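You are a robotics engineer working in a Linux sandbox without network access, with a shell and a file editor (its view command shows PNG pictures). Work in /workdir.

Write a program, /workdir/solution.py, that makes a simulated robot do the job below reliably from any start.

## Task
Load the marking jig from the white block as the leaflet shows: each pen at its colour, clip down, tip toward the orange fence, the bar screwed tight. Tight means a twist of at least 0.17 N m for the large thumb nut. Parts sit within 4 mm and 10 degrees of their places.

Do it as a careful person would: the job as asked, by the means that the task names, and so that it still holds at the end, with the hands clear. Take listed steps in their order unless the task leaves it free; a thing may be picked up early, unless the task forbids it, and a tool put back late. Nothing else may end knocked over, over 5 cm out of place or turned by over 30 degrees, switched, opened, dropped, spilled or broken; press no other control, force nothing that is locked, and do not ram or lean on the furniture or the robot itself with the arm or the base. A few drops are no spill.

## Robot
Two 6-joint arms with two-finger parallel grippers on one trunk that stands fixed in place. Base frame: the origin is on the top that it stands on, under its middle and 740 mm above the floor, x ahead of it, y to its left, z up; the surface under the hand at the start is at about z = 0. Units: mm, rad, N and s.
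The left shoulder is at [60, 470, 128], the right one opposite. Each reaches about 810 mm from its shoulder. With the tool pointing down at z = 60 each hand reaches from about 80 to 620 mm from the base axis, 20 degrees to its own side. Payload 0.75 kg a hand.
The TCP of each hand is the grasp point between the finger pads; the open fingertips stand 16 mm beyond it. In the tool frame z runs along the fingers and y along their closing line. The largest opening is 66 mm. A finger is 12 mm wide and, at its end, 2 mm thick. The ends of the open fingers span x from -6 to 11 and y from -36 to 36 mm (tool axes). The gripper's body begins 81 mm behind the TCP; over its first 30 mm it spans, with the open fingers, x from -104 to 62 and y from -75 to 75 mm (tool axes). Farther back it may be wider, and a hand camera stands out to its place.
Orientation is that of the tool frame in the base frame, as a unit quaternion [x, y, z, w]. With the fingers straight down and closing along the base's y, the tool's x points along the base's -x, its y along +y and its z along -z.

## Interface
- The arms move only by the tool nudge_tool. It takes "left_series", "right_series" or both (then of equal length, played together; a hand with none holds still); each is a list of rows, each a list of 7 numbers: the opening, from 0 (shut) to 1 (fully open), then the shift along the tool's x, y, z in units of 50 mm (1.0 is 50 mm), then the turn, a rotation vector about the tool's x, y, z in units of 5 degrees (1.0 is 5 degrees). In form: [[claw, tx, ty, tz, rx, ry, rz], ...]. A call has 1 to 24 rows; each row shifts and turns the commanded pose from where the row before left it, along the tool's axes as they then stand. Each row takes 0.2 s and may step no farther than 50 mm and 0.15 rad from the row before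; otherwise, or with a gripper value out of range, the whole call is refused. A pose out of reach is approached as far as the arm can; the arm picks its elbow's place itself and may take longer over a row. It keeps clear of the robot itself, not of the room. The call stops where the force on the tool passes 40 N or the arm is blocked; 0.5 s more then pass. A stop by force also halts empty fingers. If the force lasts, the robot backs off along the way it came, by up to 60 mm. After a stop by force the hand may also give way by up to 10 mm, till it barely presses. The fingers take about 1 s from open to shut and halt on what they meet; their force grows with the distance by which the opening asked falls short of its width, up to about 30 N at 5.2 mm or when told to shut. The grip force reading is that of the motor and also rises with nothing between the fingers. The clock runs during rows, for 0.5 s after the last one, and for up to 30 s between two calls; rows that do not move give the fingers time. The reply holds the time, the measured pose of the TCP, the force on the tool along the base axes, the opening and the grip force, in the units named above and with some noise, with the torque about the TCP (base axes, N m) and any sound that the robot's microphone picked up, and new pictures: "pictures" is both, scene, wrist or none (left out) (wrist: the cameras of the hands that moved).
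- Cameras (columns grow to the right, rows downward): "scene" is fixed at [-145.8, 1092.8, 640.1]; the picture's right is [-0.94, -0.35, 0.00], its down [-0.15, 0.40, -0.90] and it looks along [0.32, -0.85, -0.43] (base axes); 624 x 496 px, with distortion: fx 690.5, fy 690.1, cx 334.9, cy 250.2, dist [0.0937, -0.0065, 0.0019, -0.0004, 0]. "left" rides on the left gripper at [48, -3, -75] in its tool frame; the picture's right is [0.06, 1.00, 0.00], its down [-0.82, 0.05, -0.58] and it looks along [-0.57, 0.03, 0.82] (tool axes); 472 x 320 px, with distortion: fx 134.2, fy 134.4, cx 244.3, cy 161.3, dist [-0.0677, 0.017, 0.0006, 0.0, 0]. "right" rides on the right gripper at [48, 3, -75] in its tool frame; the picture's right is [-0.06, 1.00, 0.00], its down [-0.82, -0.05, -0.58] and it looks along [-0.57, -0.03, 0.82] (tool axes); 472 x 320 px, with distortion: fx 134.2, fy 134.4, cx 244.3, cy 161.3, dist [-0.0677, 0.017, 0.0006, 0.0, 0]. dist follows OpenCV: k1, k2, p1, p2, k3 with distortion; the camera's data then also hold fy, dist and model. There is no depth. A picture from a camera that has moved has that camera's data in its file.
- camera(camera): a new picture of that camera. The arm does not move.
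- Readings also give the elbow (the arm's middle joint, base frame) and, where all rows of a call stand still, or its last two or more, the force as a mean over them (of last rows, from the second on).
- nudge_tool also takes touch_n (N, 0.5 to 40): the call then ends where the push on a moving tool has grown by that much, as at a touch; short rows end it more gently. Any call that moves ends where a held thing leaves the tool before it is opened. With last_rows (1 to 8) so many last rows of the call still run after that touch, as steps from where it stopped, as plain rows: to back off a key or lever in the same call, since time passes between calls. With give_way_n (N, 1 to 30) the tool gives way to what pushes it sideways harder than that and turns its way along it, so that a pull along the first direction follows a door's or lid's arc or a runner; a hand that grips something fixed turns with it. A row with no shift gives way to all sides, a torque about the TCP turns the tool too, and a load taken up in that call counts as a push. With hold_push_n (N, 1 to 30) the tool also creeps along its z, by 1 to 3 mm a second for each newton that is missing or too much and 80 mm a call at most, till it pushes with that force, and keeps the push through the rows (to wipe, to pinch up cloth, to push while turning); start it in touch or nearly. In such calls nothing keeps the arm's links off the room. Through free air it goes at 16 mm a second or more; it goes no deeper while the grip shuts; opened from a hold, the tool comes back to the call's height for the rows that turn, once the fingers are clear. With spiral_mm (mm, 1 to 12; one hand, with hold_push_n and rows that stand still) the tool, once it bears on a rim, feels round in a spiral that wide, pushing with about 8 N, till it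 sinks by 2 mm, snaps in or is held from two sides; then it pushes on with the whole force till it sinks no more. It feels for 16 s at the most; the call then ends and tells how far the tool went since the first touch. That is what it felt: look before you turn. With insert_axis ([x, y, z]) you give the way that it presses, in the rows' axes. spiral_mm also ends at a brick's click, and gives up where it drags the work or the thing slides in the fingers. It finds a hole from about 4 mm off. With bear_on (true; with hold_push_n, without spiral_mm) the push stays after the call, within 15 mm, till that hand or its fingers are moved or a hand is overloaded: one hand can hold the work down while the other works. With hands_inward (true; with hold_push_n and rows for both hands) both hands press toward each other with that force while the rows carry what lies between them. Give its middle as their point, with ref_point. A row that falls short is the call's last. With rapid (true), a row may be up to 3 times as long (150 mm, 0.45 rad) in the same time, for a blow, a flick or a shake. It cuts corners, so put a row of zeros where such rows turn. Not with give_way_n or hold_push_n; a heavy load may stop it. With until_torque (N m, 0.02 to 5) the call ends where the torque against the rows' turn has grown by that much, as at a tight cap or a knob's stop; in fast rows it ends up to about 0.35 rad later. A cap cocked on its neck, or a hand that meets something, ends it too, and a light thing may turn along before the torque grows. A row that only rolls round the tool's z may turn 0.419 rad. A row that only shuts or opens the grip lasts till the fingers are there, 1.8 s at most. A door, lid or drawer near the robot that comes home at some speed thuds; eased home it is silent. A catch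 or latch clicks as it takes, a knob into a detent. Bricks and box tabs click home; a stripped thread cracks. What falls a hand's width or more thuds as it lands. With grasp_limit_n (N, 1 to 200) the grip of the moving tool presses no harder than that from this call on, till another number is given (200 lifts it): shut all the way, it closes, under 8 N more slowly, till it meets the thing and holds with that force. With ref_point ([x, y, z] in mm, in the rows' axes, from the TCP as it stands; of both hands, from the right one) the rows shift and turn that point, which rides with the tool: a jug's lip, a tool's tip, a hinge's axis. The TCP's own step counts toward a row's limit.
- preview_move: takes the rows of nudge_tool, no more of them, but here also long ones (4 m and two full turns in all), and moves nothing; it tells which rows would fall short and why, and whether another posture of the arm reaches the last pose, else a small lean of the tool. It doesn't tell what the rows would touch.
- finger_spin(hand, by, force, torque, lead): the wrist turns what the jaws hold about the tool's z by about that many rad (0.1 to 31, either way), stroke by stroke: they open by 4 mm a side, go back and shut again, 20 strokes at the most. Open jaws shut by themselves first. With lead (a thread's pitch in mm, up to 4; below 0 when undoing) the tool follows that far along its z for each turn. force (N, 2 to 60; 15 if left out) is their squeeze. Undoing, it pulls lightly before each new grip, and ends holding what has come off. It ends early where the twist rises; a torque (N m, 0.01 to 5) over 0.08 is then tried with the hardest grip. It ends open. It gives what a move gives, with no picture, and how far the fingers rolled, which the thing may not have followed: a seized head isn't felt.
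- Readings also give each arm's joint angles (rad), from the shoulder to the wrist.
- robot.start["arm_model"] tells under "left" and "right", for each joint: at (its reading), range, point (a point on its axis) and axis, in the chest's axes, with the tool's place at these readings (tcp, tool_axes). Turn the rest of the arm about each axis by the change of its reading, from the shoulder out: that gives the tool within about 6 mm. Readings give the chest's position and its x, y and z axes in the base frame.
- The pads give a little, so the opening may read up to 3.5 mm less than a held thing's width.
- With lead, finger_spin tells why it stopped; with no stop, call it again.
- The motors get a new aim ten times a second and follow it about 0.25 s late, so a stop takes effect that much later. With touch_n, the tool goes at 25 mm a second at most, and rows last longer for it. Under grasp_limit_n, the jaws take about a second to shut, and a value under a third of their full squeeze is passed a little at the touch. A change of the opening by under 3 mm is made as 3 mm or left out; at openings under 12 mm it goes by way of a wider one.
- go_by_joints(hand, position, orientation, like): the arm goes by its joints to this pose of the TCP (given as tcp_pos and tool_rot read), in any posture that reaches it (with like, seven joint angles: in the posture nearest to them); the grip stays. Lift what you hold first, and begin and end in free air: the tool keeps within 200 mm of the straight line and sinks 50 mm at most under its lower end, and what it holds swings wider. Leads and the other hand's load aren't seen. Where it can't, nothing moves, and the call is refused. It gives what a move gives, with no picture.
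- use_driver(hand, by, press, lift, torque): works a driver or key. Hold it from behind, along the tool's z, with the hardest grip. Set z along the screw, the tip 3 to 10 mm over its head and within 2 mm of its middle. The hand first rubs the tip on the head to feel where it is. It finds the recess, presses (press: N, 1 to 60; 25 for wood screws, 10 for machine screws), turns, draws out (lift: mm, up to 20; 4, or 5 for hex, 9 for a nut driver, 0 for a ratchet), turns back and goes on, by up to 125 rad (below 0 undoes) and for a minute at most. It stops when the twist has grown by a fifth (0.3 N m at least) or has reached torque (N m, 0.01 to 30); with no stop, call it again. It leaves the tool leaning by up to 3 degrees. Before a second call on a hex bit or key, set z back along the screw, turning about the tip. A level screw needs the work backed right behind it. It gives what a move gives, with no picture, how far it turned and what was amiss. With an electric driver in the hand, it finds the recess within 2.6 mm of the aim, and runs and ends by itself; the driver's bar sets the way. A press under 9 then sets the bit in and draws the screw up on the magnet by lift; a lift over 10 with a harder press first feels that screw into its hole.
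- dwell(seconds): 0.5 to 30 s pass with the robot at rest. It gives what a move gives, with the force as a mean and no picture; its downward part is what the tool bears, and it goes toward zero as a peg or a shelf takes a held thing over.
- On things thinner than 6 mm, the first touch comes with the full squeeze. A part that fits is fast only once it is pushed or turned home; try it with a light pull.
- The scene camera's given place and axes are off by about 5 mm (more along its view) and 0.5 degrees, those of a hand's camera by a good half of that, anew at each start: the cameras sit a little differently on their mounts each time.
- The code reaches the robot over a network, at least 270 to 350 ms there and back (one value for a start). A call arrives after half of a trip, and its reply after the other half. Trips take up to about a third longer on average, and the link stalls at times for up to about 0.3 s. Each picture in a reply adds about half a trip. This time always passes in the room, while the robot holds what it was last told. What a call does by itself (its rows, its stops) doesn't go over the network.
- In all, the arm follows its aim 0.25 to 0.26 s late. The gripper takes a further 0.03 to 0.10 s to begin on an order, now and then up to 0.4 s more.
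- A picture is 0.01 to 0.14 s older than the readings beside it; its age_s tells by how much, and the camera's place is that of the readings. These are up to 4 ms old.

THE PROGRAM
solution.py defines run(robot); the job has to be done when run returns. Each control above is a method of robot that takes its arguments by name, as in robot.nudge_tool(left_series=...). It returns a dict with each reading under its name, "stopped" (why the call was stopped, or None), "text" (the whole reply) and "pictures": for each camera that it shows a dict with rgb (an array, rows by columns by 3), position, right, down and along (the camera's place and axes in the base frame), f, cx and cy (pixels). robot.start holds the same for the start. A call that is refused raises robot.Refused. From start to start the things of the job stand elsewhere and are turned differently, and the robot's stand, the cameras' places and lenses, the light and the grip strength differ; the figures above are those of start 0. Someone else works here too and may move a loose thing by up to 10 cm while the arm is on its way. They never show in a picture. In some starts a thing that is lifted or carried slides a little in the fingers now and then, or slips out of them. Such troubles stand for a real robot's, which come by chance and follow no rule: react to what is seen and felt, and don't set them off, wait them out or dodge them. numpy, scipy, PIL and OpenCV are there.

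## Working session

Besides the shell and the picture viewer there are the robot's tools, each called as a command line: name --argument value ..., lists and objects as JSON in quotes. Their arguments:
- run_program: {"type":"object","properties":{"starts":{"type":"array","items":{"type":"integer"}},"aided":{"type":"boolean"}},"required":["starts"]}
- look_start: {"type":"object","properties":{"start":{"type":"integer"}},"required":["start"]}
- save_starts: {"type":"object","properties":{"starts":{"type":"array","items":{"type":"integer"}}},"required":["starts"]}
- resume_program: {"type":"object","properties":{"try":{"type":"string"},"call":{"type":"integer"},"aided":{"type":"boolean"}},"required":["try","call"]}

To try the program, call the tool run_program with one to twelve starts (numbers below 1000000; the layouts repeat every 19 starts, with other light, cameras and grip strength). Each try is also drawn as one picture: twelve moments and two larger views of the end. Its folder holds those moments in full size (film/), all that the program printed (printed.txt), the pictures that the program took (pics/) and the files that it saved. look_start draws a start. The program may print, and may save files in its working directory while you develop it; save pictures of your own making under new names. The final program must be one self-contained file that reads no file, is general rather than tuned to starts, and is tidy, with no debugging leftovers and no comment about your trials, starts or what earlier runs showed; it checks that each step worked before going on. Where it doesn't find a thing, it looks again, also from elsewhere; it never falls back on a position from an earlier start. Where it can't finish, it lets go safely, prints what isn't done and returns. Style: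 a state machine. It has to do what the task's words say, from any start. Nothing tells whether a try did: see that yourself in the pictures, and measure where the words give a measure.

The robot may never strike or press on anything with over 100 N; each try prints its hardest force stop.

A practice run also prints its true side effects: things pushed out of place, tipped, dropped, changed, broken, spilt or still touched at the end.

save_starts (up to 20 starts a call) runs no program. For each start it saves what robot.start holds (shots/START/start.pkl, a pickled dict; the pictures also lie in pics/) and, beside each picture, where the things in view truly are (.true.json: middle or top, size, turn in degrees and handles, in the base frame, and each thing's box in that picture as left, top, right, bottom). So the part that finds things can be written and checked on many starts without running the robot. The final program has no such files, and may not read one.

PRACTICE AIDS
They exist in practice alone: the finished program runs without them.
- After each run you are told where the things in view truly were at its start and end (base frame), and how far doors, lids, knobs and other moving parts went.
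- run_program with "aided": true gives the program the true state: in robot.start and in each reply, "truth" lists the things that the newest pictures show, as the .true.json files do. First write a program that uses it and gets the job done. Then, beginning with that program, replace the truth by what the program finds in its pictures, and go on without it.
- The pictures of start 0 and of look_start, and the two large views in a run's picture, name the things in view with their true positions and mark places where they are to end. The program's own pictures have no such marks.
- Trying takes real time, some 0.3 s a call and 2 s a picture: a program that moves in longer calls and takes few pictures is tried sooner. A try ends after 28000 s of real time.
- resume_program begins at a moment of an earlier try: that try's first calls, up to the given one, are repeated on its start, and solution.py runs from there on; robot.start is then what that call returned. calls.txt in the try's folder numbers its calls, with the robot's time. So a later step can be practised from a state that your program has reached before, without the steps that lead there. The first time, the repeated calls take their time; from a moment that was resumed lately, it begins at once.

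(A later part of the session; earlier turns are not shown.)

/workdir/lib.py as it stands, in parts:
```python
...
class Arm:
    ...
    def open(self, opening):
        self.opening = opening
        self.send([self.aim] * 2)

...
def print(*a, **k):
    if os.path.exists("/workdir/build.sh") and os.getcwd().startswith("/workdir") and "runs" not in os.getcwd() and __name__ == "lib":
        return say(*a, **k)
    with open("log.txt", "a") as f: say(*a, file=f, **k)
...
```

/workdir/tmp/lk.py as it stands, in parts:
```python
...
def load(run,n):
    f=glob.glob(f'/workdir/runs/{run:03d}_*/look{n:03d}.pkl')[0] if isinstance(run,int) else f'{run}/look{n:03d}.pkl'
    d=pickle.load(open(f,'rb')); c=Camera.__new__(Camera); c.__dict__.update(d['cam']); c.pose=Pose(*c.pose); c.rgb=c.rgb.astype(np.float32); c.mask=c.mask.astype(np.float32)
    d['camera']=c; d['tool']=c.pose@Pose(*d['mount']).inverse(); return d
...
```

```bash
cd /workdir && sed -n 1,400p src/f_job.py
```

```text
# ----------------------------------------------------------------------------- the job

FIRST_VIEWS = {"left": (340, 150, 310), "right": (330, -260, 300)}
PARKING = {"left": Pose((260, 330, 300), DOWN), "right": Pose((250, -350, 300), DOWN)}
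TABLE_VIEWS = [("right", 400, -170), ("right", 130, -180), ("left", 130, 100), ("left", 400, 60)]
PEN_VIEWS = [("left", 300, 60), ("left", 300, 240), ("right", 300, -130)] + TABLE_VIEWS
PEN_WIDTH, BAR_WIDTH, EDGE_WIDTH, NUT_WIDTH = 10.5, 19.5, 11.5, 23.3    # as the opening reads in a full grip
SNUG_TWIST, TIGHT_TWISTS = 0.12, (0.27, 0.22)           # the second is for fingers that slip at the first
PATIENCE = 10                                           # setbacks in a row before the job is given up


class Job:
    """The state machine: each state is a method that does one step and returns the next state."""

    def __init__(self, robot):
        self.robot, self.station = robot, Station()
        self.arms = {side: Arm(robot, side, self.station) for side in ("right", "left")}
        self.left = self.arms["left"]
        self.arm, self.thing = None, None       # who works on what
        self.plan = None                        # what the states of one step hand on to each other
        self.pens_checked = False
        self.tight = set()
        self.setbacks, self.best = 0, 0

    def run(self):
        state = self.wake_up
        while state:
            trace_state(self, state)
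            try:
                state = state()
            except (Trouble, ArithmeticError, LookupError, ValueError, cv2.error) as trouble:
                trace_trouble(trouble)
                print(f"{state.__name__}: {trouble}")
                self.setbacks += 1
                state = self.recover if self.setbacks < PATIENCE else self.give_up

    # ---- helpers

    def other(self, arm):
        return self.arms["left" if arm.side == "right" else "right"]

    def park(self, arm):
        if np.linalg.norm(arm.pose().p - PARKING[arm.side].p) > 30:
            arm.swing(PARKING[arm.side])

    def use(self, arm):
        """Gives the station to this arm."""
        self.park(self.other(arm))
        self.arm = arm
        return arm

    def lose(self, thing, reason):
        self.station.things.remove(thing)
        raise Trouble(reason)

    def pinch(self, thing, width):
        """Shuts the working hand on a loose thing; one that the fingers do not find is looked for anew."""
        try:
            self.arm.shut(width)
        except Trouble as trouble:
            self.lose(thing, trouble)

    def open_slots(self):
        slots = [slot for slot in range(len(SLOT_Y)) if not self.station.at("slot", slot)]
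        return sorted(slots, key=lambda slot: (COLOURS.index(self.station.strip[slot]), -slot))

    def bar_in_the_way(self):
        points = [bar.pose.outer(y * Y) for bar in self.station.all("bar") for y in range(-160, 161, 20)]
        return any(WALL_X < x < FENCE_X - 10 and abs(y) < 130 for x, y, _ in points)

    def close_look(self, place, distance):
        """A picture of this place from the nearer arm that can take it."""
        for side in ("left", "right") if place[1] > -20 else ("right", "left"):
            for further in (0, 40, 80):
                self.arms[side].opening = FULL_OPENING
                if camera := self.use(self.arms[side]).overlook(place, distance + further):
                    return camera
        raise Trouble(f"no view of {place.round()}")

    def nut_places(self, camera):
        """Where the picture shows nuts, apart from those on the studs."""
        camera = copy.copy(camera)
        for nut in self.station.all("nut"):
            for prism in nut.prisms() if nut.seat else []:
                camera.hide_prism(prism)
        return rough_nuts(camera)

    def read_clip(self, hole):
        """Middle of the top of the pen in this hole and the heading of its clip; None if there is no pen."""
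        arm, signs, tops, eye = self.left, np.zeros(360), [], HOLES[hole]
        arm.opening = 24
        for front in np.array([180, 135, 225, 95]) * DEG:
            if arm.ease(over(eye, 171, front, arm.mount.p)) < 0.02:
                continue
            for move in (arm.swing, arm.slide, arm.slide):
                move(over(eye, 171, front, arm.mount.p))
                camera = arm.look()
                roundness, top = pen_top(camera, hole)
                eye = leaning(hole, top, camera.pose.p[2]) * (1, 1, 0) if roundness > 0.5 else HOLES[hole]
                if np.linalg.norm((camera.pose.p - eye)[:2]) < 4.5:
                    break
            if roundness < 0.5 and hole_is_empty(camera, hole):
                return None
            tops.append((roundness, top))
            signs += clip_signs(camera, leaning(hole, top, PEN_CLIP_Z)) * np.interp(roundness, (0.4, 0.75), (0.1, 1))
            rival = np.roll(signs, 180 - signs.argmax())[np.abs(np.arange(360) - 180) > 35].max()
            print("   top", hole, signs.argmax(), signs.max().round(2), rival.round(2), top - HOLES[hole], round(roundness, 2))
            if signs.max() > max(0.1, 3 * rival):
                break
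        return max(tops, key=lambda top: top[0])[1] * (1, 1, 0), signs.argmax() * DEG

    # ---- states: what comes next

    def decide(self):
        station = self.station
        progress = len(self.tight) + sum(bool(thing.seat) and thing.seat[0] != "hole" for thing in station.things)
        if progress > self.best:
            self.setbacks, self.best = 0, progress
        if not all(arm.oriented for arm in self.arms.values()):
            return self.find_station
        if not station.strip:
            return self.read_strip
        if any(pen.colour is None for pen in station.all("pen")):
            return self.read_block
        if not station.all("bar"):
            return self.survey
        if not station.at("studs", 0):
            if self.pens_checked or self.bar_in_the_way():
                return self.reach_for_bar
            return self.choose_pen if self.open_slots() else self.check_pens
        for side in self.arms:
            if side not in self.tight:
                self.plan = side
                return self.screw_nut if station.at("stud", side) else self.lift_nut
        return self.finish

    def recover(self):
        """Gets the hands free after a setback."""
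        reply = self.left.call("dwell", seconds=1.5)
        for arm in self.arms.values():
            arm.note(reply)
            if arm.load and arm.width < 5:
                print(f"the {arm.load.kind} has slipped out of the {arm.side} hand")
                self.pens_checked = False
                if arm.load.kind == "nut" and np.linalg.norm((arm.pose().p - STUDS[arm.side])[:2]) < 10:
                    arm.leave(36, started_nut(arm.side), ("stud", arm.side))
                arm.load = None
            if arm.load:
                self.arm, self.thing = arm, arm.load
                return dict(pen=self.put_pen_aside if self.setbacks % 3 == 0 else self.return_pen,
                            bar=self.put_bar_aside, nut=self.hand_nut_over)[arm.load.kind]
        for arm in sorted(self.arms.values(), key=lambda arm: arm.pose().p[2]):
            if arm.oriented:
                arm.open(min(arm.width + 12, FULL_OPENING) if arm.opening == 0 else arm.opening)
                try:
                    self.park(arm)
                except Trouble:
                    arm.slide(arm.pose() @ Pose(-25 * Z), pace=6)
                    raise
        return self.decide

    def finish(self):
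        for arm in self.arms.values():
            self.park(arm)
        print("The jig is loaded.")

    def give_up(self):
        """Lets go where things stay put, clears the hands and tells what is left."""
        for arm in self.arms.values():
            with contextlib.suppress(Trouble):
                if arm.load:
                    self.set_down(arm)
            with contextlib.suppress(Trouble):
                arm.open(min(arm.width + 12, FULL_OPENING))
                self.park(arm)
        left = [f"slot {slot + 1}" for slot in range(len(SLOT_Y)) if not self.station.at("slot", slot)]
        left += [] if self.station.at("studs", 0) else ["the bar"]
        left += [f"the {side} nut" for side in self.arms if side not in self.tight]
        print("Not done:", ", ".join(left) or "clearing the hands")

    def set_down(self, arm):
        """Lowers the load, as it is held, onto whatever lies below it."""
        corners = arm.pose().outer(np.vstack([lattice(prism.corners, 8) for prism in arm.carried()]))
        drop = (corners[:, 2] - Solids(self.station.prisms()).heights(corners)).min()
        arm.slide(arm.pose().moved(-Z * drop), pace=6)
        arm.leave(arm.width + 10, arm.pose() @ arm.held)
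        arm.slide(arm.pose().moved(Z * 40))

    # ---- states: getting to know the station

    def wake_up(self):
        for arm in self.arms.values():
            arm.fit_mount(Camera(self.robot.start["pictures"][arm.side]))
            arm.wake()
        self.station.things = [Thing("pen", standing(hole, 0), seat=("hole", hole)) for hole in range(len(HOLES))]
        return self.decide

    def find_station(self):
        shift = 20 * self.setbacks * heading(2.4 * self.setbacks)
        lost = [arm for arm in self.arms.values() if not arm.oriented]
        for arm in lost:
            arm.travel([arm.reach(Pose(FIRST_VIEWS[arm.side] + shift, DOWN))])
        for arm in lost:
            arm.look()
        if not all(arm.oriented for arm in lost):
            raise Trouble("the jig is not in view")
        return self.decide

    def read_strip(self):
        """Reads the strip's colours until two views agree."""
        arm, readings = self.use(self.left), []
        for place in ((270, 40, 200), (280, 10, 210), (260, 60, 220), (290, 30, 240)):
            arm.swing(Pose(place, DOWN))
            camera, solids = arm.look(), Solids(self.station.prisms())
            colours = [strip_colour(camera, solids, slot) for slot in range(len(SLOT_Y))]
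            if arm.located and None not in colours and colours in readings:
                self.station.strip = colours
                return self.decide
            readings.append(colours)
        raise Trouble("the colour strip is not clear")

    def read_block(self):
        """Reads the pens' colours from the side, from further places until they match the strip."""
        arm, pens = self.use(self.left), [pen for pen in self.station.all("pen") if pen.colour is None]
        votes = {pen: [] for pen in pens}
        for x in (345, 324, 366, 303):
            arm.swing(Pose.from_axes((x, 255, 95), Z, (0, -1, -0.9)) @ Pose(-arm.mount.p - 160 * Z))
            camera, solids = arm.look(), Solids(self.station.prisms())
            for pen in pens:
                votes[pen] += filter(None, [barrel_colour(camera, solids, pen.seat[1])])
            colours = {pen: Counter(seen).most_common(1)[0][0] for pen, seen in votes.items() if seen}
            if Counter(colours.get(pen, pen.colour) for pen in self.station.all("pen")) == Counter(self.station.strip):
                break
        for pen in pens:
            pen.colour = colours.get(pen, "grey")
        print("   colours", self.station.strip, votes.values())
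        return self.decide

    def survey(self):
        """Looks over the table for the easel and for all things whose place is not known."""
        station, views, known = self.station, [], len(self.station.things)
        shift = 40 * min(self.setbacks, 1) * heading(2.4 * self.setbacks)
        for side, x, y in TABLE_VIEWS:
            self.arms[side].opening = FULL_OPENING
            camera = self.use(self.arms[side]).overlook(shift + (x, y, 0), 340)
            if camera is None:
                continue
            views.append(camera)
            for place in self.nut_places(camera):
                if all(np.linalg.norm((nut.pose.p - place)[:2]) > 28 for nut in station.all("nut")):
                    station.things.append(Thing("nut", upright(place * (1, 1, 0))))
        if views and not station.all("bar"):
            score, pose, camera = max(((*rough_bar(camera, station.prisms(), 20), camera) for camera in views), key=lambda bar: bar[0])
            if score > 0.3:
                station.things.append(Thing("bar", locate_bar(camera, [pose], station.prisms()) or pose))
        easels = [easel for bar in station.all("bar") for camera in views
                  if camera.pose.p[0] > 260 and (easel := locate_easel(camera, bar.prisms()[:1]))]
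        if easels:
            station.easel = min(easels, key=lambda pose: pose.p[0]).moved(-8 * X)
        print("   survey", [(t.kind, t.pose.p.round()) for t in station.things if not t.seat], station.easel.p)
        if len(station.things) == known:
            raise Trouble("nothing new was found on the table")
        return self.decide

    # ---- states: the pens

    def choose_pen(self):
        """Takes the pens in the leaflet's order. A stray or missing pen comes first, unless that has failed again and again."""
        station, slots, pens = self.station, self.open_slots(), self.station.all("pen")
        strays = [pen for pen in pens if not pen.seat]
        taken = [pen.pose.outer(z * Z) for pen in strays for z in range(-70, 71, 10)]
        stock = [station.at("hole", hole) for hole in reversed(range(len(HOLES))) if station.at("hole", hole)]
        ready = [(slot, pen) for slot in slots for pen in stock if pen.colour == station.strip[slot]
                 and not any(WALL_X < x < FENCE_X and abs(y - SLOT_Y[slot]) < 16 for x, y, _ in taken)]
        if not ready or self.setbacks < 4:
            if strays:
                self.thing = max(strays, key=lambda pen: pen.pose.p[2])
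                return self.lift_stray
            if len(pens) < len(SLOT_Y) or not ready or ready[0][0] != slots[0]:
                return self.search_pens
        slot, self.thing = ready[0]
        self.plan = (slot, *plan_pen(self.use(self.left), self.thing, slot))
        return self.turn_pen

    def turn_pen(self):
        """Turns the pen in its hole until its clip points away from where the hand will come from."""
        arm, pen, (_, _, goal) = self.left, self.thing, self.plan
        axis = HOLES[pen.seat[1]]
        for _ in range(5):
            seen = self.read_clip(pen.seat[1])
            if seen is None:
                self.lose(pen, f"there is no pen in hole {pen.seat[1]}")
            top, clip = seen
            if abs(wrap(goal - clip)) < 7 * DEG:
                return self.lift_pen
            step = np.clip(wrap(goal - clip), -125 * DEG, 125 * DEG)
            front = max((clip, clip + np.pi), key=lambda angle: min(0.3, arm.ease(
                *[over(axis, 137, angle + share * step) for share in np.linspace(0, 1, 12)])) - 0.01 * np.cos(angle))
            arm.swing(over(top, 171, front))
            arm.slide(over(top, 137, front), pace=8)
            arm.settle(over(top, 137, front), (2, 2, 3), (3, 3, 3))
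            arm.shut(PEN_WIDTH, force=12)
            arm.slide(over(axis, 137, front + step))
            arm.open(24)
            arm.slide(over(axis, 171, front + step))
        raise Trouble("the pen's clip does not come round")

    def lift_pen(self):
        arm, pen, (_, grip, clip) = self.left, self.thing, self.plan
        stand = standing(pen.seat[1], clip)
        grasp = stand @ grip.inverse()
        arm.opening = PEN_OPENING
        arm.swing(grasp @ Pose(-35 * Z))
        colour = barrel_colour(arm.look(), Solids(self.station.prisms()), pen.seat[1])
        if colour not in (None, pen.colour):
            pen.colour = colour
            raise Trouble(f"the pen in hole {pen.seat[1]} is {colour}")
        arm.slide(grasp, pace=8)
        arm.settle(grasp, (1.2, 1.2, 2))
        arm.shut(PEN_WIDTH)
        arm.look()
        arm.take(pen, grip.moved((arm.pose().inner(stand.p) - grip.p) * (1, 0, 1)))
        arm.slide(arm.pose().moved(Z * 55), pace=10)
        return self.lay_pen

    def check_hold(self, arm, sure=True):
        """Looks at the held pen; tells whether it has slid, and then takes note of how it lies."""
        camera = arm.look()
        pose, match = locate_held_pen(camera, arm.pose() @ arm.held, arm.load.colour, arm.pose().R[:, 2], sure)
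        step = (arm.pose().inverse() @ pose).minus(arm.held) * (1, 0, 1, 0, 1, 0)
        print("   hold", step[:3], round(step[4] / DEG, 1), round(match.good, 2))
        if match.good < 0.45:
            raise Trouble("the pen does not lie in the fingers as it should")
        slid = np.linalg.norm(step[:3]) > 1.5 or abs(step[4]) > 3 * DEG
        if slid:
            arm.held = arm.held.nudged(step)
        return slid

    def lay_pen(self):
        arm, slot = self.left, self.plan[0]

        def place(rise):
            return lying(slot).moved(Z * rise) @ arm.held.inverse()

        arm.swing(place(32))
        self.check_hold(arm)
        for _ in range(3):
            arm.slide(place(14), pace=5)
            arm.settle(place(14), (0.8, 1.3, 3))
            if not self.check_hold(arm):
                break
        if not roomy(arm.obstacles(), 18, place(0), -2.5):
            raise Trouble("the pen has slid too far to be laid down")
        arm.settle(place(14), (0.9, 1.5, 3))
        arm.slide(place(0), pace=4)
        arm.leave(18, lying(slot), ("slot", slot))
        arm.slide(place(40))
        self.check_seat(self.thing)
        return self.decide

    def check_seat(self, pen):
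        """Makes sure from right above that the pen lies deep in its slot."""
        arm, slot = self.left, pen.seat[1]
        for rise in (15, -8, 0):
            pose, seated = pen_in_slot(arm.look(), slot, pen.colour)
            if seated:
                return
            arm.slide(arm.pose().moved(Z * rise))
        if pose is None:
            self.lose(pen, f"the pen is not in slot {slot + 1}")
        pen.pose, pen.seat = pose, None
        raise Trouble(f"the pen does not lie right in slot {slot + 1}")

    def check_pens(self):
        """Looks over the row once more, before the bar covers it."""
        arm, doubted = self.use(self.left), self.station.all("pen")
        arm.opening = 18
        for middle in (2, 7):
            arm.swing(slot_view(arm, middle))
            camera = arm.look()
            doubted = [pen for pen in doubted
                       if abs(pen.seat[1] - middle) > 2 or not pen_in_slot(camera, pen.seat[1], pen.colour)[1]]
        for pen in doubted:
            arm.swing(slot_view(arm, pen.seat[1]))
            self.check_seat(pen)
        self.pens_checked = True
        return self.decide

    def search_pens(self):
        """Looks for a missing pen: in the free holes, then wherever it may lie."""
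        station, pens = self.station, self.station.all("pen")
        if len(pens) == len(SLOT_Y):
            for pen in pens:
                pen.colour = None if pen.seat[0] == "hole" else pen.colour
            raise Trouble("the pens' colours do not match the strip")
        missing = list(Counter(station.strip) - Counter(pen.colour for pen in pens))
        self.use(self.left)
        for hole in station.free_holes():
```

```bash
cd /workdir && sed -n 400,800p src/f_job.py
```

```text
        for hole in station.free_holes():
            if self.read_clip(hole):
                station.things.append(Thing("pen", standing(hole, 0), missing[0], ("hole", hole)))
                return self.decide
        shift = 30 * (self.setbacks > 1) * heading(2.4 * self.setbacks)
        for side, x, y in PEN_VIEWS:
            self.arms[side].opening = FULL_OPENING
            camera = self.use(self.arms[side]).overlook(shift + (x, y, 0), 290)
            for colour in sorted(set(missing)) if camera else []:
                for score, stripe in rough_pens(camera, station.prisms(), colour, camera.pose.p, 220):
                    if self.doubt(colour) < 2 * score + 0.8 and (pen := self.inspect(stripe.p, colour)):
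                        station.things.append(pen)
                        return self.decide
        raise Trouble("a pen is missing")

    def doubt(self, colour):
        """How clearly a stray pen has to show; shadows and the jig's teeth can look like the untinted ones."""
        return (1.6 if colour in ("grey", "black") else 1.1) - 0.08 * self.setbacks

    def inspect(self, place, colour):
        """A pen of this colour that a close look shows about this place, if there is one."""
        best = self.doubt(colour), None
        with contextlib.suppress(Trouble):
            camera, prisms = self.close_look(place, 180), self.station.prisms()
            for score, stripe in rough_pens(camera, prisms, colour, place, 100):
                good, pose = find_pen(camera, stripe, colour, Solids(prisms))
                known = any(np.linalg.norm((pen.pose.p - pose.p)[:2]) < 6 and pen.pose.p[2] > pose.p[2] - 6
                            for pen in self.station.all("pen"))
                if good > 0.45 and 2 * score + good > best[0] and not known and lying_colour(camera, pose) == colour:
                    best = 2 * score + good, Thing("pen", pose, colour)
        return best[1]

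    def lift_stray(self):
        pen = self.thing
        for _ in range(3):
            plan = plan_stray(self.arms.values(), pen)
            if plan is None:
                self.lose(pen, f"no grip for the {pen.colour} pen")
            arm, style, opening = plan
            print("   stray plan", arm.side, np.array(style), opening)
            self.use(arm).opening = opening
            arm.swing((along_pen(pen.pose) @ rod_grip(*style)).moved(Z * 40))
            good, pose = find_pen(arm.look(), along_pen(pen.pose), pen.colour, Solids(self.station.prisms(but=pen)))
            if good < 0.55:
                self.lose(pen, f"the {pen.colour} pen is not where it was seen")
            step, pen.pose = along_pen(pose).minus(along_pen(pen.pose)), pose
            if np.linalg.norm(step * (1, 1, 1, 50, 50, 50)) < 5:
                break
        else:
            self.lose(pen, f"the place of the {pen.colour} pen is not clear")
        grasp = along_pen(pose) @ rod_grip(*style)
        arm.slide(grasp.moved(Z * 14), pace=8)
        arm.settle(grasp.moved(Z * 14), (1.5, 1.5, 3))
        arm.slide(grasp, pace=4)
        self.pinch(pen, PEN_WIDTH + 1.5)
        held = grasp.inverse() @ pose
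        arm.take(pen, Pose(held.p * (1, 0, 1), held.R))
        arm.slide(grasp.moved(Z * 40), pace=8)
        return self.return_pen

    def return_pen(self):
        """Stands the held pen in a free hole, where its clip can be seen and turned."""
        arm = self.arm
        self.check_hold(arm, sure=False)
        plan = plan_return(arm)
        if plan is None:
            return self.put_pen_aside
        stand, hole = plan

        def place(rise):
            return stand.moved(Z * rise) @ arm.held.inverse()

        arm.swing(place(55))
        self.check_hold(arm, sure=False)
        arm.slide(place(47), pace=4)
        arm.settle(place(47), (1.2, 1.2, 3))
        arm.slide(place(27), pace=4)
        arm.wriggle(place(15))
        arm.open(16)
        arm.leave(PEN_OPENING, standing(hole, 0), ("hole", hole))
        arm.slide(arm.pose() @ Pose(-35 * Z))
        return self.decide

    def put_pen_aside(self):
        """Lays the held pen on the free table, to take it anew."""
        arm = self.arm
        pose = plan_aside(arm, self.left)
        arm.swing(pose.moved(Z * 30))
        arm.slide(pose, pace=5)
        arm.leave(PEN_OPENING, pose @ arm.held)
        arm.slide(pose.moved(Z * 40))
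        self.setbacks += 1
        return self.decide

    # ---- states: the bar

    def find_bar(self, bar):
        """Pose of the bar by close looks (None if it is not there), and whether a hole has shown that it lies flat."""
        others, camera = self.station.prisms(but=bar), self.close_look(bar.pose.p, 240)
        score, rough = rough_bar(camera, others, bar.pose.p[2])
        guesses = [rough, along_bar(bar.pose)] if score > 0.3 else [along_bar(bar.pose)]
        flat, edgeways = (locate_bar(camera, poses, others) for poses in (guesses, [guess @ ON_EDGE for guess in guesses]))
        pose = flat or guesses[0]
        ends = [pose.outer(way * 130 * Y) for way in (1, -1)]
        for end in sorted(ends, key=lambda end: -end[1] * np.sign(self.arm.pose().p[1] - pose.p[1])):
            with contextlib.suppress(Trouble):
                camera = self.close_look(end, 170)
                pose = locate_bar(camera, [pose], others, 0.5) or bar_at_rest(pose, Solids(others))
                if (shift := bar_shift(camera, pose, 50)) is not None:
                    print("   bar shift", shift)
                    pose = pose @ Pose(shift * Y)
                    return locate_bar(camera, [pose], others, 0.5) or pose, True
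        return edgeways or flat or (bar_at_rest(rough, Solids(others)) if score > 0.5 else None), False

    def reach_for_bar(self):
        """Finds the bar and brings the open fingers over it; where a last look keeps failing, they feel for it."""
        station, bar = self.station, self.station.all("bar")[0]
        pose, clear = self.find_bar(bar)
        if (clear and not self.open_slots() and np.linalg.norm(pose.minus(bar_seat(pose)) * (1, 1, 0, 0, 0, 150)) < 4
                and bar_on_studs(self.arm.look(), bar_seat(pose), station.prisms(but=bar))):
            bar.pose, bar.seat = bar_seat(pose), ("studs", 0)
            return self.decide
        for _ in range(3):
            if pose is None:
                self.lose(bar, "the bar is not where it was seen")
            bar.pose = pose
            plan = plan_bar(self.arms.values(), bar)
            if plan is None:
                self.lose(bar, "no grip for the bar")
            arm, style, opening = plan
            print("   bar plan", arm.side, np.array(style), opening)
            self.use(arm).opening = opening
            arm.swing((along_bar(bar.pose) @ rod_grip(*style)).moved(Z * 35))
            pose = locate_bar(arm.look(), [bar.pose, bar.pose @ ON_EDGE], station.prisms(but=bar), 0.5)
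            steady = pose and np.linalg.norm(pose.minus(bar.pose) * (1, 1, 1, 50, 50, 50)) < 2.5
            if steady or self.setbacks > 1:
                bar.pose = pose if steady else bar.pose
                self.thing, self.plan = bar, (style, clear and steady and style[4] == BAR_RISE)
                return self.lift_bar
        raise Trouble("the bar's place is not clear")

    def lift_bar(self):
        """Lifts the bar; unless it is known to lie flat and deep in the fingers, only to lay it aside."""
        arm, bar, (style, sure) = self.arm, self.thing, self.plan
        grasp = along_bar(bar.pose) @ rod_grip(*style)
        arm.slide(grasp, pace=6)
        arm.settle(grasp)
        arm.shut(BAR_WIDTH, EDGE_WIDTH)
        edgeways = arm.width < 16
        middle = Pose(4 * Z * (int(edgeways) - int(on_edge(bar.pose))))
        arm.take(bar, squared_grip(*style).inverse() @ (middle @ ON_EDGE if edgeways else middle))
        self.plan = bar_seat(bar.pose)
        if abs(style[1]) > BAR_BALANCE:
            return self.drag_bar
        arm.slide(arm.pose().moved(Z * 70), pace=8)
        return self.lay_bar if self.pens_checked and sure and not edgeways else self.put_bar_aside

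    def drag_bar(self):
        """Pulls the bar by an end away from what keeps the fingers from its middle."""
        arm = self.arm
        try:
            arm.slide(arm.pose().moved(plan_drag(arm)), pace=3)
        finally:
            arm.leave(30, arm.pose() @ arm.held)
            arm.slide(arm.pose().moved(Z * 40))
        raise Trouble("the bar had to be dragged clear")

    def watch_bar(self, holder, watcher):
        """Finds how the bar lies in the fingers: the holding hand sees its middle, the other hand one end."""
        camera, others, fits = holder.look(), self.station.prisms(), []
        for pitch in (0, -3, 3, -6, 6, -9, 9):
            start = holder.pose() @ holder.held @ rotation(X, pitch * DEG)
            pose, match = locate_thing(camera, BAR, start, others, own_spread(start, (0.6, 0.3, 0.8), (0.9, 0.5, 0.6)), 12)
            fits.append((match.good - 0.05 * (pitch != 0) - 0.005 * abs(pitch), pose, match))
        good, pose, match = max(fits, key=lambda fit: fit[0])
        print("   watch", pose.minus(holder.pose() @ holder.held) / [1, 1, 1, DEG, DEG, DEG], round(good, 2), "at", pose.p)
        camera = watcher.look()
        shift = bar_shift(camera, pose, 30)
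        if good < 0.33 or shift is None:
            raise Trouble("the bar does not lie in the fingers as it should")
        prior = 4 * match.cov + own_spread(pose, (0.1, 1.2, 0.2), (0.2, 0.1, 0.02))
        pose, match = locate_thing(camera, BAR, pose @ Pose(shift * Y), others, prior, 8)
        print("   watch", shift, round(match.good, 2), "at", pose.p)
        holder.held = holder.pose().inverse() @ pose

    def lay_bar(self):
        arm, seat = self.arm, self.plan
        watcher = self.other(arm)

        def place(rise):
            return seat.moved(Z * rise) @ arm.held.inverse()

        arm.swing(place(45))
        arm.look()
        arm.slide(place(32), pace=4)
        watcher.opening = FULL_OPENING
        watcher.swing(Pose(STUDS[watcher.side] + (45, 0, 135), DOWN))
        for _ in range(4):
            self.watch_bar(arm, watcher)
            arm.slide(place(29), pace=3)
            arm.settle(place(29), (0.6, 0.6, 1.5), (0.6, 1.2, 0.2))
            arm.slide(place(24), pace=2)
            arm.wriggle(place(12))
            arm.slide(place(1), pace=3)
            height = arm.pose().outer(arm.held.p)[2] - seat.p[2]
            print("   bar height", height.round(1), arm.reply[arm.side + "_ft_force"])
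            if height < 5:
                break
            arm.slide(arm.pose().moved(Z * 42), pace=5)
        else:
            raise Trouble("the bar does not go onto the studs")
        arm.leave(30, seat, ("studs", 0))
        arm.slide(arm.pose().moved(Z * 50))
        if any(bar_on_studs(looker.look(), seat, self.station.prisms(but=self.thing)) for looker in (arm, watcher)):
            return self.decide
        self.thing.seat = None
        raise Trouble("the bar does not lie on the studs")

    def put_bar_aside(self):
        """Lays the held bar down flat, to take it anew."""
        arm = self.use(self.arm)
        arm.slide(arm.pose().moved(Z * 25), pace=6)
        flat, pose = plan_bar_aside(arm)
        arm.swing(pose.moved(Z * 30))
        arm.slide(pose, pace=5)
        arm.leave(arm.width + 7, flat)
        arm.slide(pose @ Pose(-25 * Z), pace=5)
        return self.decide

    # ---- states: the nuts

    def lift_nut(self):
        """Takes a nut: straight, by the stud's own arm, if it can; else in any way, to hand it over."""
        station, own = self.station, self.arms[self.plan]
        nuts = [nut for nut in station.all("nut") if not nut.seat]
        if not nuts:
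            return self.survey
        nut = min(nuts, key=lambda nut: own.chain.sign * nut.pose.p[1])
        for _ in range(3):
            camera = self.close_look(nut.pose.p, 170)
            places = [place for place in self.nut_places(camera) if np.linalg.norm((place - nut.pose.p)[:2]) < 30]
            place = min(places, key=lambda place: np.linalg.norm(place - nut.pose.p), default=nut.pose.p)
            if np.linalg.norm((place - nut.pose.p)[:2]) < 12:
                break
            nut.pose = Pose(place, nut.pose.R)
        pose = nut_from_above(camera, place, Solids(station.prisms(but=nut)))
        if pose is None or not places and pose.R[2, 2] < 0.9:
            self.lose(nut, "the nut is not where it was seen")
        if nut.pose.R[2, 2] < -0.9 and pose.R[2, 2] > 0.9:
            pose = Pose(pose.p, nut.pose.R)
        nut.pose = pose
        arm, grasp, opening, straight = plan_nut(own, self.other(own), nut)
        self.use(arm).opening = opening
        print("   nut plan", pose.p, pose.R[:, 2], arm.side, straight, grasp.R[:, 2], grasp.R[:, 0], arm.opening)
        arm.swing(grasp @ Pose(-40 * Z))
        grasp = grasp.moved(self.follow_nut(arm.look(), nut))
        arm.slide(grasp.moved(Z * 7), pace=6)
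        arm.settle(grasp.moved(Z * 7), (1, 1, 3))
        arm.slide(grasp, pace=3)
        arm.settle(grasp, (1.5, 1.5, 2), tries=3)
        self.pinch(nut, NUT_WIDTH)
        camera, held = arm.look(), grasp.inverse() @ nut.pose
        if straight:
            self.follow_nut(camera, nut)
            if nut_is_flipped(camera, nut.pose.p + NUT_HALF * Z):
                nut.pose = nut.pose @ rotation(X, np.pi)
                raise Trouble("the nut stands on its head")
        self.thing = nut
        arm.take(nut, Pose(arm.pose().inner(nut.pose.p) * (1, straight, 1), held.R))
        arm.slide(arm.pose().moved(Z * 45), pace=10)
        return self.set_nut if straight else self.hand_nut_over

    def follow_nut(self, camera, nut):
        """Corrects the place of a nut by its hole, if that faces up; returns the correction."""
        if abs(nut.pose.R[2, 2]) < 0.9:
            return np.zeros(3)
        hole = nut_hole(camera, nut.pose.p + NUT_HALF * Z)
        if hole is None:
            self.lose(nut, "the nut is no longer there")
        shift = hole - NUT_HALF * Z - nut.pose.p
        print("   nut shift", shift)
        nut.pose = nut.pose.moved(shift)
        return shift

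    def hand_nut_over(self):
        """Sets the held nut down on the table, as upright as it can, where the stud's own arm can take it."""
        arm = self.use(self.arm)
        arm.slide(arm.pose().moved(Z * 12), pace=6)
        pose, after = plan_handover(arm, self.arms[self.plan])
        print("   handover", after.p, after.R[:, 2], pose.R[:, 2])
        arm.swing(pose.moved(Z * 30))
        arm.look()
        arm.slide(pose, pace=5)
        arm.leave(38, after)
        arm.slide(pose.moved(Z * 45))
        return self.decide

    def watch_nut(self, arm):
        """Makes sure that the nut has not slid in the fingers."""
        camera = arm.look()
        top = arm.pose().outer(arm.held.p - NUT_HALF * Z)
        hole = nut_hole(camera, top)
        print("   hole in hand", None if hole is None else hole - top)
        if hole is None or np.linalg.norm(hole - top) > 1.2:
            raise Trouble("the nut has slid in the fingers")

    def set_nut(self):
        """Sets the nut on its stud, where it sinks by the length of the thread's lead-in."""
        arm = self.arm
        seat = started_nut(arm.side).p

        def place(rise):
            return Pose(seat + Z * rise - DOWN @ arm.held.p, DOWN)

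        arm.swing(place(30))
        self.watch_nut(arm)
        for attempt in range(6):
            aside = 0.8 * min(attempt // 2, 1) * heading(2.4 * attempt)
            arm.slide(place(11).moved(aside), pace=4)
            self.watch_nut(arm)
            arm.settle(place(9).moved(aside), (0.5, 0.5, 1.5), tries=8)
            arm.slide(place(0).moved(aside), pace=3)
            miss = arm.pose().outer(arm.held.p) - seat
            print("   nut on", miss)
            if miss[2] < 2.5:
                self.watch_nut(arm)
                arm.roll(arm.chain.sign * (2.7 * arm.chain.sign - arm.q[5]), 0.3)
                arm.leave(36, started_nut(arm.side), ("stud", arm.side))
                return self.screw_nut
        raise Trouble("the nut does not go onto the stud")

    def gauge_nut(self, arm, nut):
        """Measures how high the nut stands on its stud."""
        for _ in range(3):
            height = nut_on_stud(arm.look(), STUDS[arm.side])
            print("   height", height, nut.pose.p[2])
            if height and height < NUT_STARTED_Z + 3:
                nut.pose = Pose(STUDS[arm.side] + Z * max(height, NUT_HOME_Z))
                return
            arm.roll(-0.8 * np.sign(arm.q[5]) * arm.chain.sign, 0.4)
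        self.lose(nut, f"the nut is not on the {arm.side} stud")

    def screw_nut(self):
        """Runs the nut down stroke by stroke, slowly near the end, and tightens it."""
        arm = self.use(self.arms[self.plan])
        nut, sign = self.station.at("stud", arm.side), arm.chain.sign
        arm.opening = 36
        if np.linalg.norm(arm.pose().p - nut.pose.p) > 20:
            arm.swing(Pose(nut.pose.p + 40 * Z, DOWN))
            self.gauge_nut(arm, nut)
            arm.slide(Pose(nut.pose.p + SCREW_DEPTH * Z, DOWN), pace=6)
        snug, slipped = False, False
        for stroke in range(16):
            arm.roll((-1.0 if snug else -2.8) - sign * arm.q[5], 0.4)
            if stroke % 4 == 0 or snug:
                self.gauge_nut(arm, nut)
            arm.settle(Pose.from_axes(nut.pose.p + SCREW_DEPTH * Z, arm.pose().R[:, 0], -Z))
            arm.steady()
            arm.shut(NUT_WIDTH)
            start = arm.q[5]
            if snug:
                free = arm.roll(1.2, 0.04, until_torque=TIGHT_TWISTS[slipped])
                slipped = slipped or free
            else:
                free = arm.roll(2.8 - sign * start, 0.4 if nut.pose.p[2] > NUT_HOME_Z + 1.2 else 0.12, until_torque=SNUG_TWIST)
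            turns = sign * (arm.q[5] - start) / (2 * np.pi)
            nut.pose = Pose(nut.pose.p - Z * min(turns, nut.pose.p[2] - NUT_HOME_Z))
            print("   stroke", stroke, snug, free, round(turns, 3), nut.pose.p[2].round(2), arm.pose().p - STUDS[arm.side], arm.width, arm.reply[arm.side + "_torque"])
            arm.open(36)
            if snug and not free:
                break
            snug = not free
        else:
            raise Trouble("the nut does not get tight")
        if nut.pose.p[2] > NUT_HOME_Z + 2:
            raise Trouble("the nut jams above the bar")
        self.tight.add(arm.side)
        arm.slide(arm.pose().moved(Z * 50))
        return self.decide


def run(robot):
    Job(robot).run()
```

```bash
cd /workdir && cat tmp/sh.sh; cat tmp/ed.py; cat tmp/lk.py; cat tmp/lk2.py; cat tmp/t2.py; grep -n "nut\|survey" runs/036_start108/log.txt | head -60 | cut -c1-220
```

```text
#!/bin/bash
# compact log: run dir, start pattern, max lines
grep -v "settle\|stroke" $1/log.txt | sed -n "/$2/,\$p" | sed -e 's/^look \([0-9]*\) \(.\)[a-z]* t=\([0-9]*\) n=[0-9]* good=\([0-9.]*\) tool .*\(HELD.*\)/L\1\2 \4 \5/' -e 's/^look \([0-9]*\) \(.\)[a-z]* t=\([0-9]*\) n=[0-9]* good=\([0-9.]*\) tool.*/L\1\2 \4/' -e 's/ calls [0-9]* cpu [0-9]*//' -e 's/  */ /g' | cut -c1-150 | head -${3:-80} | tr '\n' '|' | sed 's/|==/\n==/g'; echo
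def edit(p,*pairs):
    s=open(p).read()
    for a,b in pairs:
        if isinstance(a,tuple):
            i=s.index(a[0]); j=s.index(a[1],i) if a[1] else len(s); s=s[:i]+b+s[j:]
        else:
            assert s.count(a)==1,(p,a,s.count(a)); s=s.replace(a,b)
    open(p,'w').write(s)
import sys; sys.path.insert(0,'/workdir')
from lib import *
import glob
def load(run,n):
    f=glob.glob(f'/workdir/runs/{run:03d}_*/look{n:03d}.pkl')[0] if isinstance(run,int) else f'{run}/look{n:03d}.pkl'
    d=pickle.load(open(f,'rb')); c=Camera.__new__(Camera); c.__dict__.update(d['cam']); c.pose=Pose(*c.pose); c.rgb=c.rgb.astype(np.float32); c.mask=c.mask.astype(np.float32)
    d['camera']=c; d['tool']=c.pose@Pose(*d['mount']).inverse(); return d
def sheet(ims,cols,out='/workdir/tmp/a.png'):
    H=max(i.shape[0] for i in ims);W=max(i.shape[1] for i in ims)
    ims=[np.pad(i,((0,H-i.shape[0]),(0,W-i.shape[1]),(0,0))) for i in ims]
    while len(ims)%cols: ims.append(ims[0]*0)
    cv2.imwrite(out,np.vstack([np.hstack(ims[i:i+cols]) for i in range(0,len(ims),cols)]))
def crop(c,x0,y0,x1,y1,k,label=''):
    im=cv2.resize(c.rgb[y0:y1,x0:x1].astype(np.uint8),None,fx=k,fy=k,interpolation=cv2.INTER_CUBIC)[...,::-1].copy()
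    cv2.putText(im,str(label),(4,14),0,0.5,(0,200,255),1); return im
if __name__=='__main__':
    run=int(sys.argv[1]); x0,y0,x1,y1=map(int,sys.argv[2].split(',')); k=float(sys.argv[3]); cols=int(sys.argv[4])
    sheet([crop(load(run,int(n))['camera'],x0,y0,x1,y1,k,n) for n in sys.argv[5:]],cols)
import sys; sys.path.insert(0,'/workdir/tmp')
from lk import *
run=sys.argv[1]; x0,y0,x1,y1=map(int,sys.argv[2].split(',')); k=float(sys.argv[3]); cols=int(sys.argv[4])
sheet([crop(load('/workdir/runs/'+run,int(n))['camera'],x0,y0,x1,y1,k,n) for n in sys.argv[5:]],cols)
import sys; sys.path.insert(0,'/workdir/tmp')
from lk import *
import importlib.util, re
spec=importlib.util.spec_from_file_location('oldlib','/workdir/tmp/oldlib.py'); old=importlib.util.module_from_spec(spec); spec.loader.exec_module(old)
res={'old':[0,0,0],'new':[0,0,0]}
for d in sorted(glob.glob('/workdir/runs/0[123]*_start*')):
    try: txt=open(d+'/log.txt').read()
    except: continue
    ns=[]
    for m in re.finditer(r'== survey.*?(?=\n==)',txt,re.S): ns+=[int(x) for x in re.findall(r'look (\d+) ',m.group(0))]
    for m in re.finditer(r'== lift_nut.*?look (\d+) ',txt,re.S): ns.append(int(m.group(1)))
    for n in ns:
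        try: D=load(d,n)
        except Exception as e: continue
        c=D['camera']; T=[np.array(t['centre']) for t in D['truth'] if 'nut' in t['name']]
        if not D['truth']: continue
        known=[p for k,p,R,col,seat in D['things'] if k=='nut' and seat]
        out={}
        for name,f in (('old',old.rough_nuts),('new',rough_nuts)):
            P=f(c)
            hit=[t for t in T if t[2]<30 and any(np.linalg.norm((p-t)[:2])<20 for p in P)]
            fp=[p for p in P if all(np.linalg.norm((p-t)[:2])>25 for t in T) and not any(np.linalg.norm(c.project(p)-c.project(t))<15 for t in T+known)]
            res[name][0]+=len(hit); res[name][1]+=len(fp); out[name]=(len(hit),[p[:2].round() for p in fp])
        if out['old'][0]!=out['new'][0] or out['old'][1] or out['new'][1]: print(d[-12:],n,c.pose.p.round(),out,[t.round() for t in T])
print(res)
12:== survey t 40.6 calls 20 cpu 13 
18:   survey [('nut', array([  93., -236.,    8.])), ('nut', array([ 449., -262.,    8.])), ('bar', array([460.,  -0.,  21.]))] [504.19 -35.29  -3.18]
229:== lift_nut t 840.1 calls 391 cpu 64 
231:   nut plan [ 449.   -262.12    7.5 ] [0. 0. 1.] right True [ 0.  0. -1.] [-1.  0.  0.] 44
233:lift_nut: the nut is no longer there
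235:== lift_nut t 865.5 calls 404 cpu 65 
237:   nut plan [  91.65 -236.49    7.5 ] [0. 0. 1.] right True [ 0.  0. -1.] [-1.  0.  0.] 44
239:   nut shift [-0.61  0.1   0.  ]
241:   nut shift [0.56 0.12 0.  ]
243:== set_nut t 884.1 calls 415 cpu 67 
244:look 96 right t=887 n=339 good=0.75 tool [-0.1 -0.4  0.2] [ 0.2  0.1 -0.1] HELD nut [-0.14  0.18  0.26] tilt 0 yaw 83.0
246:look 97 right t=890 n=309 good=0.79 tool [-0.4 -0.1 -0.3] [ 0.  -0.1  0.1] HELD nut [-0.2  -0.43  0.68] tilt 0 yaw 84.0
249:   nut on [-0.22  0.01  0.43]
250:look 98 right t=895 n=309 good=0.80 tool [-0.   0.   0.1] [-0.  -0.1 -0. ] HELD nut [-0.11 -0.02 -0.06] tilt 0 yaw 83.0
252:== screw_nut t 899.5 calls 424 cpu 68 
275:== lift_nut t 1030.4 calls 476 cpu 69 
276:== survey t 1030.4 calls 476 cpu 69 
281:   survey [] [504.43 -35.59  -2.99]
282:survey: nothing new was found on the table
284:== lift_nut t 1067.8 calls 496 cpu 71 
285:== survey t 1067.8 calls 496 cpu 71 
290:   survey [] [504.18 -32.32  -4.1 ]
291:survey: nothing new was found on the table
293:== lift_nut t 1102.7 calls 515 cpu 73 
294:== survey t 1102.7 calls 515 cpu 73 
299:   survey [] [501.95  20.59   0.01]
300:survey: nothing new was found on the table
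302:== lift_nut t 1137.3 calls 534 cpu 74 
303:== survey t 1137.3 calls 534 cpu 74 
308:   survey [] [503.74 -21.88  -3.75]
309:survey: nothing new was found on the table
311:== lift_nut t 1171.5 calls 553 cpu 76 
312:== survey t 1171.5 calls 553 cpu 76 
317:   survey [] [504.01 -29.73  -3.28]
318:survey: nothing new was found on the table
320:== lift_nut t 1206.5 calls 572 cpu 78 
321:== survey t 1206.5 calls 572 cpu 78 
326:   survey [] [502.7  -22.65   0.01]
327:survey: nothing new was found on the table
329:== lift_nut t 1243.5 calls 591 cpu 79 
330:== survey t 1243.5 calls 591 cpu 79 
335:   survey [] [506.74 -23.01   0.02]
336:survey: nothing new was found on the table
338:== lift_nut t 1280.4 calls 610 cpu 81 
339:== survey t 1280.4 calls 610 cpu 81 
344:   survey [] [503.67 -26.23  -3.4 ]
345:survey: nothing new was found on the table
347:== lift_nut t 1313.1 calls 629 cpu 83 
348:== survey t 1313.1 calls 629 cpu 83 
353:   survey [] [507.87 -24.29   0.01]
354:survey: nothing new was found on the table
356:== lift_nut t 1347.5 calls 648 cpu 85 
357:== survey t 1347.5 calls 648 cpu 85 
362:   survey [] [503.28 -18.36   0.01]
363:survey: nothing new was found on the table
365:Not done: the left nut
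```

```bash
cd /workdir && cat > tmp/t10.py <<'EOF'
import sys; sys.path.insert(0,'/workdir/tmp')
from lk import *
import re
seen={}
for d in sorted(glob.glob('/workdir/runs/0[23]*_start*')):
    s=int(d.split('start')[1])
    P=[]
    for f in sorted(glob.glob(d+'/look*.pkl')):
        try: D=pickle.load(open(f,'rb'))
        except: continue
        for t in D['truth']:
            if 'nut' in t['name'] and t['centre'][2]<25:
                c=np.array(t['centre']).round()
                if not any(n==t['name'] and np.linalg.norm(c-p)<8 for n,p in P): P.append((t['name'],c))
    seen[s]=P
for s in sorted(seen,key=lambda s:(s%19,s)):
    P=seen[s]
    if P: print(s%19,s,' '.join(f"{n[-1]}({p[0]:.0f},{p[1]:.0f})" for n,p in P))
EOF
timeout 550 python3 tmp/t10.py | cut -c1-120
```

```text
0 57 t(395,-204) t(155,-211) t(445,-254) t(205,-261) t(161,-118)
0 76 t(395,-204) t(155,-211) t(445,-254) t(205,-261) t(160,-120)
0 95 t(395,-204) t(155,-211) t(445,-254) t(205,-261) t(161,-121) t(76,-149) t(136,-119)
1 58 t(417,-150) t(230,-281) t(161,-59)
1 77 t(417,-150) t(230,-281)
1 96 t(417,-150) t(230,-281) t(159,-59)
2 59 t(94,-58) t(194,86) t(94,-158) t(194,-14)
2 78 t(94,-58) t(194,86) t(94,-158) t(194,-14)
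2 97 t(94,-58) t(194,86) t(94,-158) t(194,-14) t(158,-140)
3 79 t(310,-217) t(111,-116)
3 98 t(310,-217) t(111,-116) t(135,-60) t(48,-48)
4 61 t(208,-156) t(239,-207) t(208,-256) t(239,-307) t(160,-159)
4 80 t(208,-156) t(239,-207) t(208,-256) t(239,-307)
4 99 t(208,-156) t(239,-207) t(208,-256) t(239,-307) t(159,-160)
5 62 t(402,-142) t(107,81) t(452,-192) t(157,31)
5 81 t(402,-142) t(107,81) t(452,-192) t(157,31)
5 100 t(402,-142) t(107,81) t(452,-192) t(157,31)
6 63 t(152,-278) t(241,-184) t(157,-59)
6 82 t(152,-278) t(241,-184) t(51,-140) t(133,-60) t(63,-61) t(82,-50) t(135,-41)
6 101 t(152,-278) t(241,-184) t(159,-58) t(141,13)
7 83 t(167,-69) t(201,-178)
7 102 t(167,-69) t(201,-178)
8 65 t(355,-283) t(184,-273) t(405,-283) t(234,-273) t(159,-60)
8 84 t(355,-283) t(184,-273) t(405,-283) t(234,-273) t(213,-150) t(160,-62)
8 103 t(355,-283) t(184,-273) t(405,-283) t(234,-273) t(159,-61)
9 85 t(120,-136) t(135,-292) t(134,-59)
9 104 t(135,-292) t(120,-136) t(135,-61)
10 86 t(107,93) t(420,100) t(107,43) t(420,50)
10 105 t(420,100) t(107,43) t(420,50)
11 87 t(166,106) t(411,-169)
11 106 t(166,106) t(411,-169) t(111,119)
12 69 t(15,-86) t(104,39) t(65,-86) t(154,39) t(135,-81)
12 88 t(15,-86) t(104,39) t(65,-86) t(154,39)
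12 107 t(15,-86) t(104,39) t(65,-86) t(154,39) t(135,-79)
13 89 t(449,-262) t(91,-237)
13 108 t(449,-262) t(91,-237) t(528,-322)
14 71 t(178,-192) t(247,-297) t(251,-277) t(162,-61) t(160,142)
14 90 t(178,-192) t(247,-297)
14 109 t(178,-192) t(247,-297) t(159,-59)
15 72 t(191,-94) t(116,-291)
15 91 t(191,-94) t(116,-291) t(159,139)
15 110 t(191,-94) t(116,-291)
16 73 t(308,-294) t(136,-274) t(139,-59)
16 92 t(308,-294) t(136,-274) t(134,-62) t(125,-124)
16 111 t(308,-294) t(136,-274) t(134,-60)
17 93 t(421,-193) t(335,-181) t(161,-62)
17 112 t(421,-193) t(335,-181) t(162,-139) t(157,-198) t(161,-60)
18 94 t(157,-77) t(191,-202)
18 113 t(157,-77) t(191,-202)
```

```bash
cd /workdir && python3 tmp/lk2.py 036_start108 0,0,472,320 1.6 2 $(grep -A5 "== survey t 1030" runs/036_start108/log.txt | grep -o "^look [0-9]*" | cut -d' ' -f2 | tr '\n' ' ')
```

```text
(no output)
```

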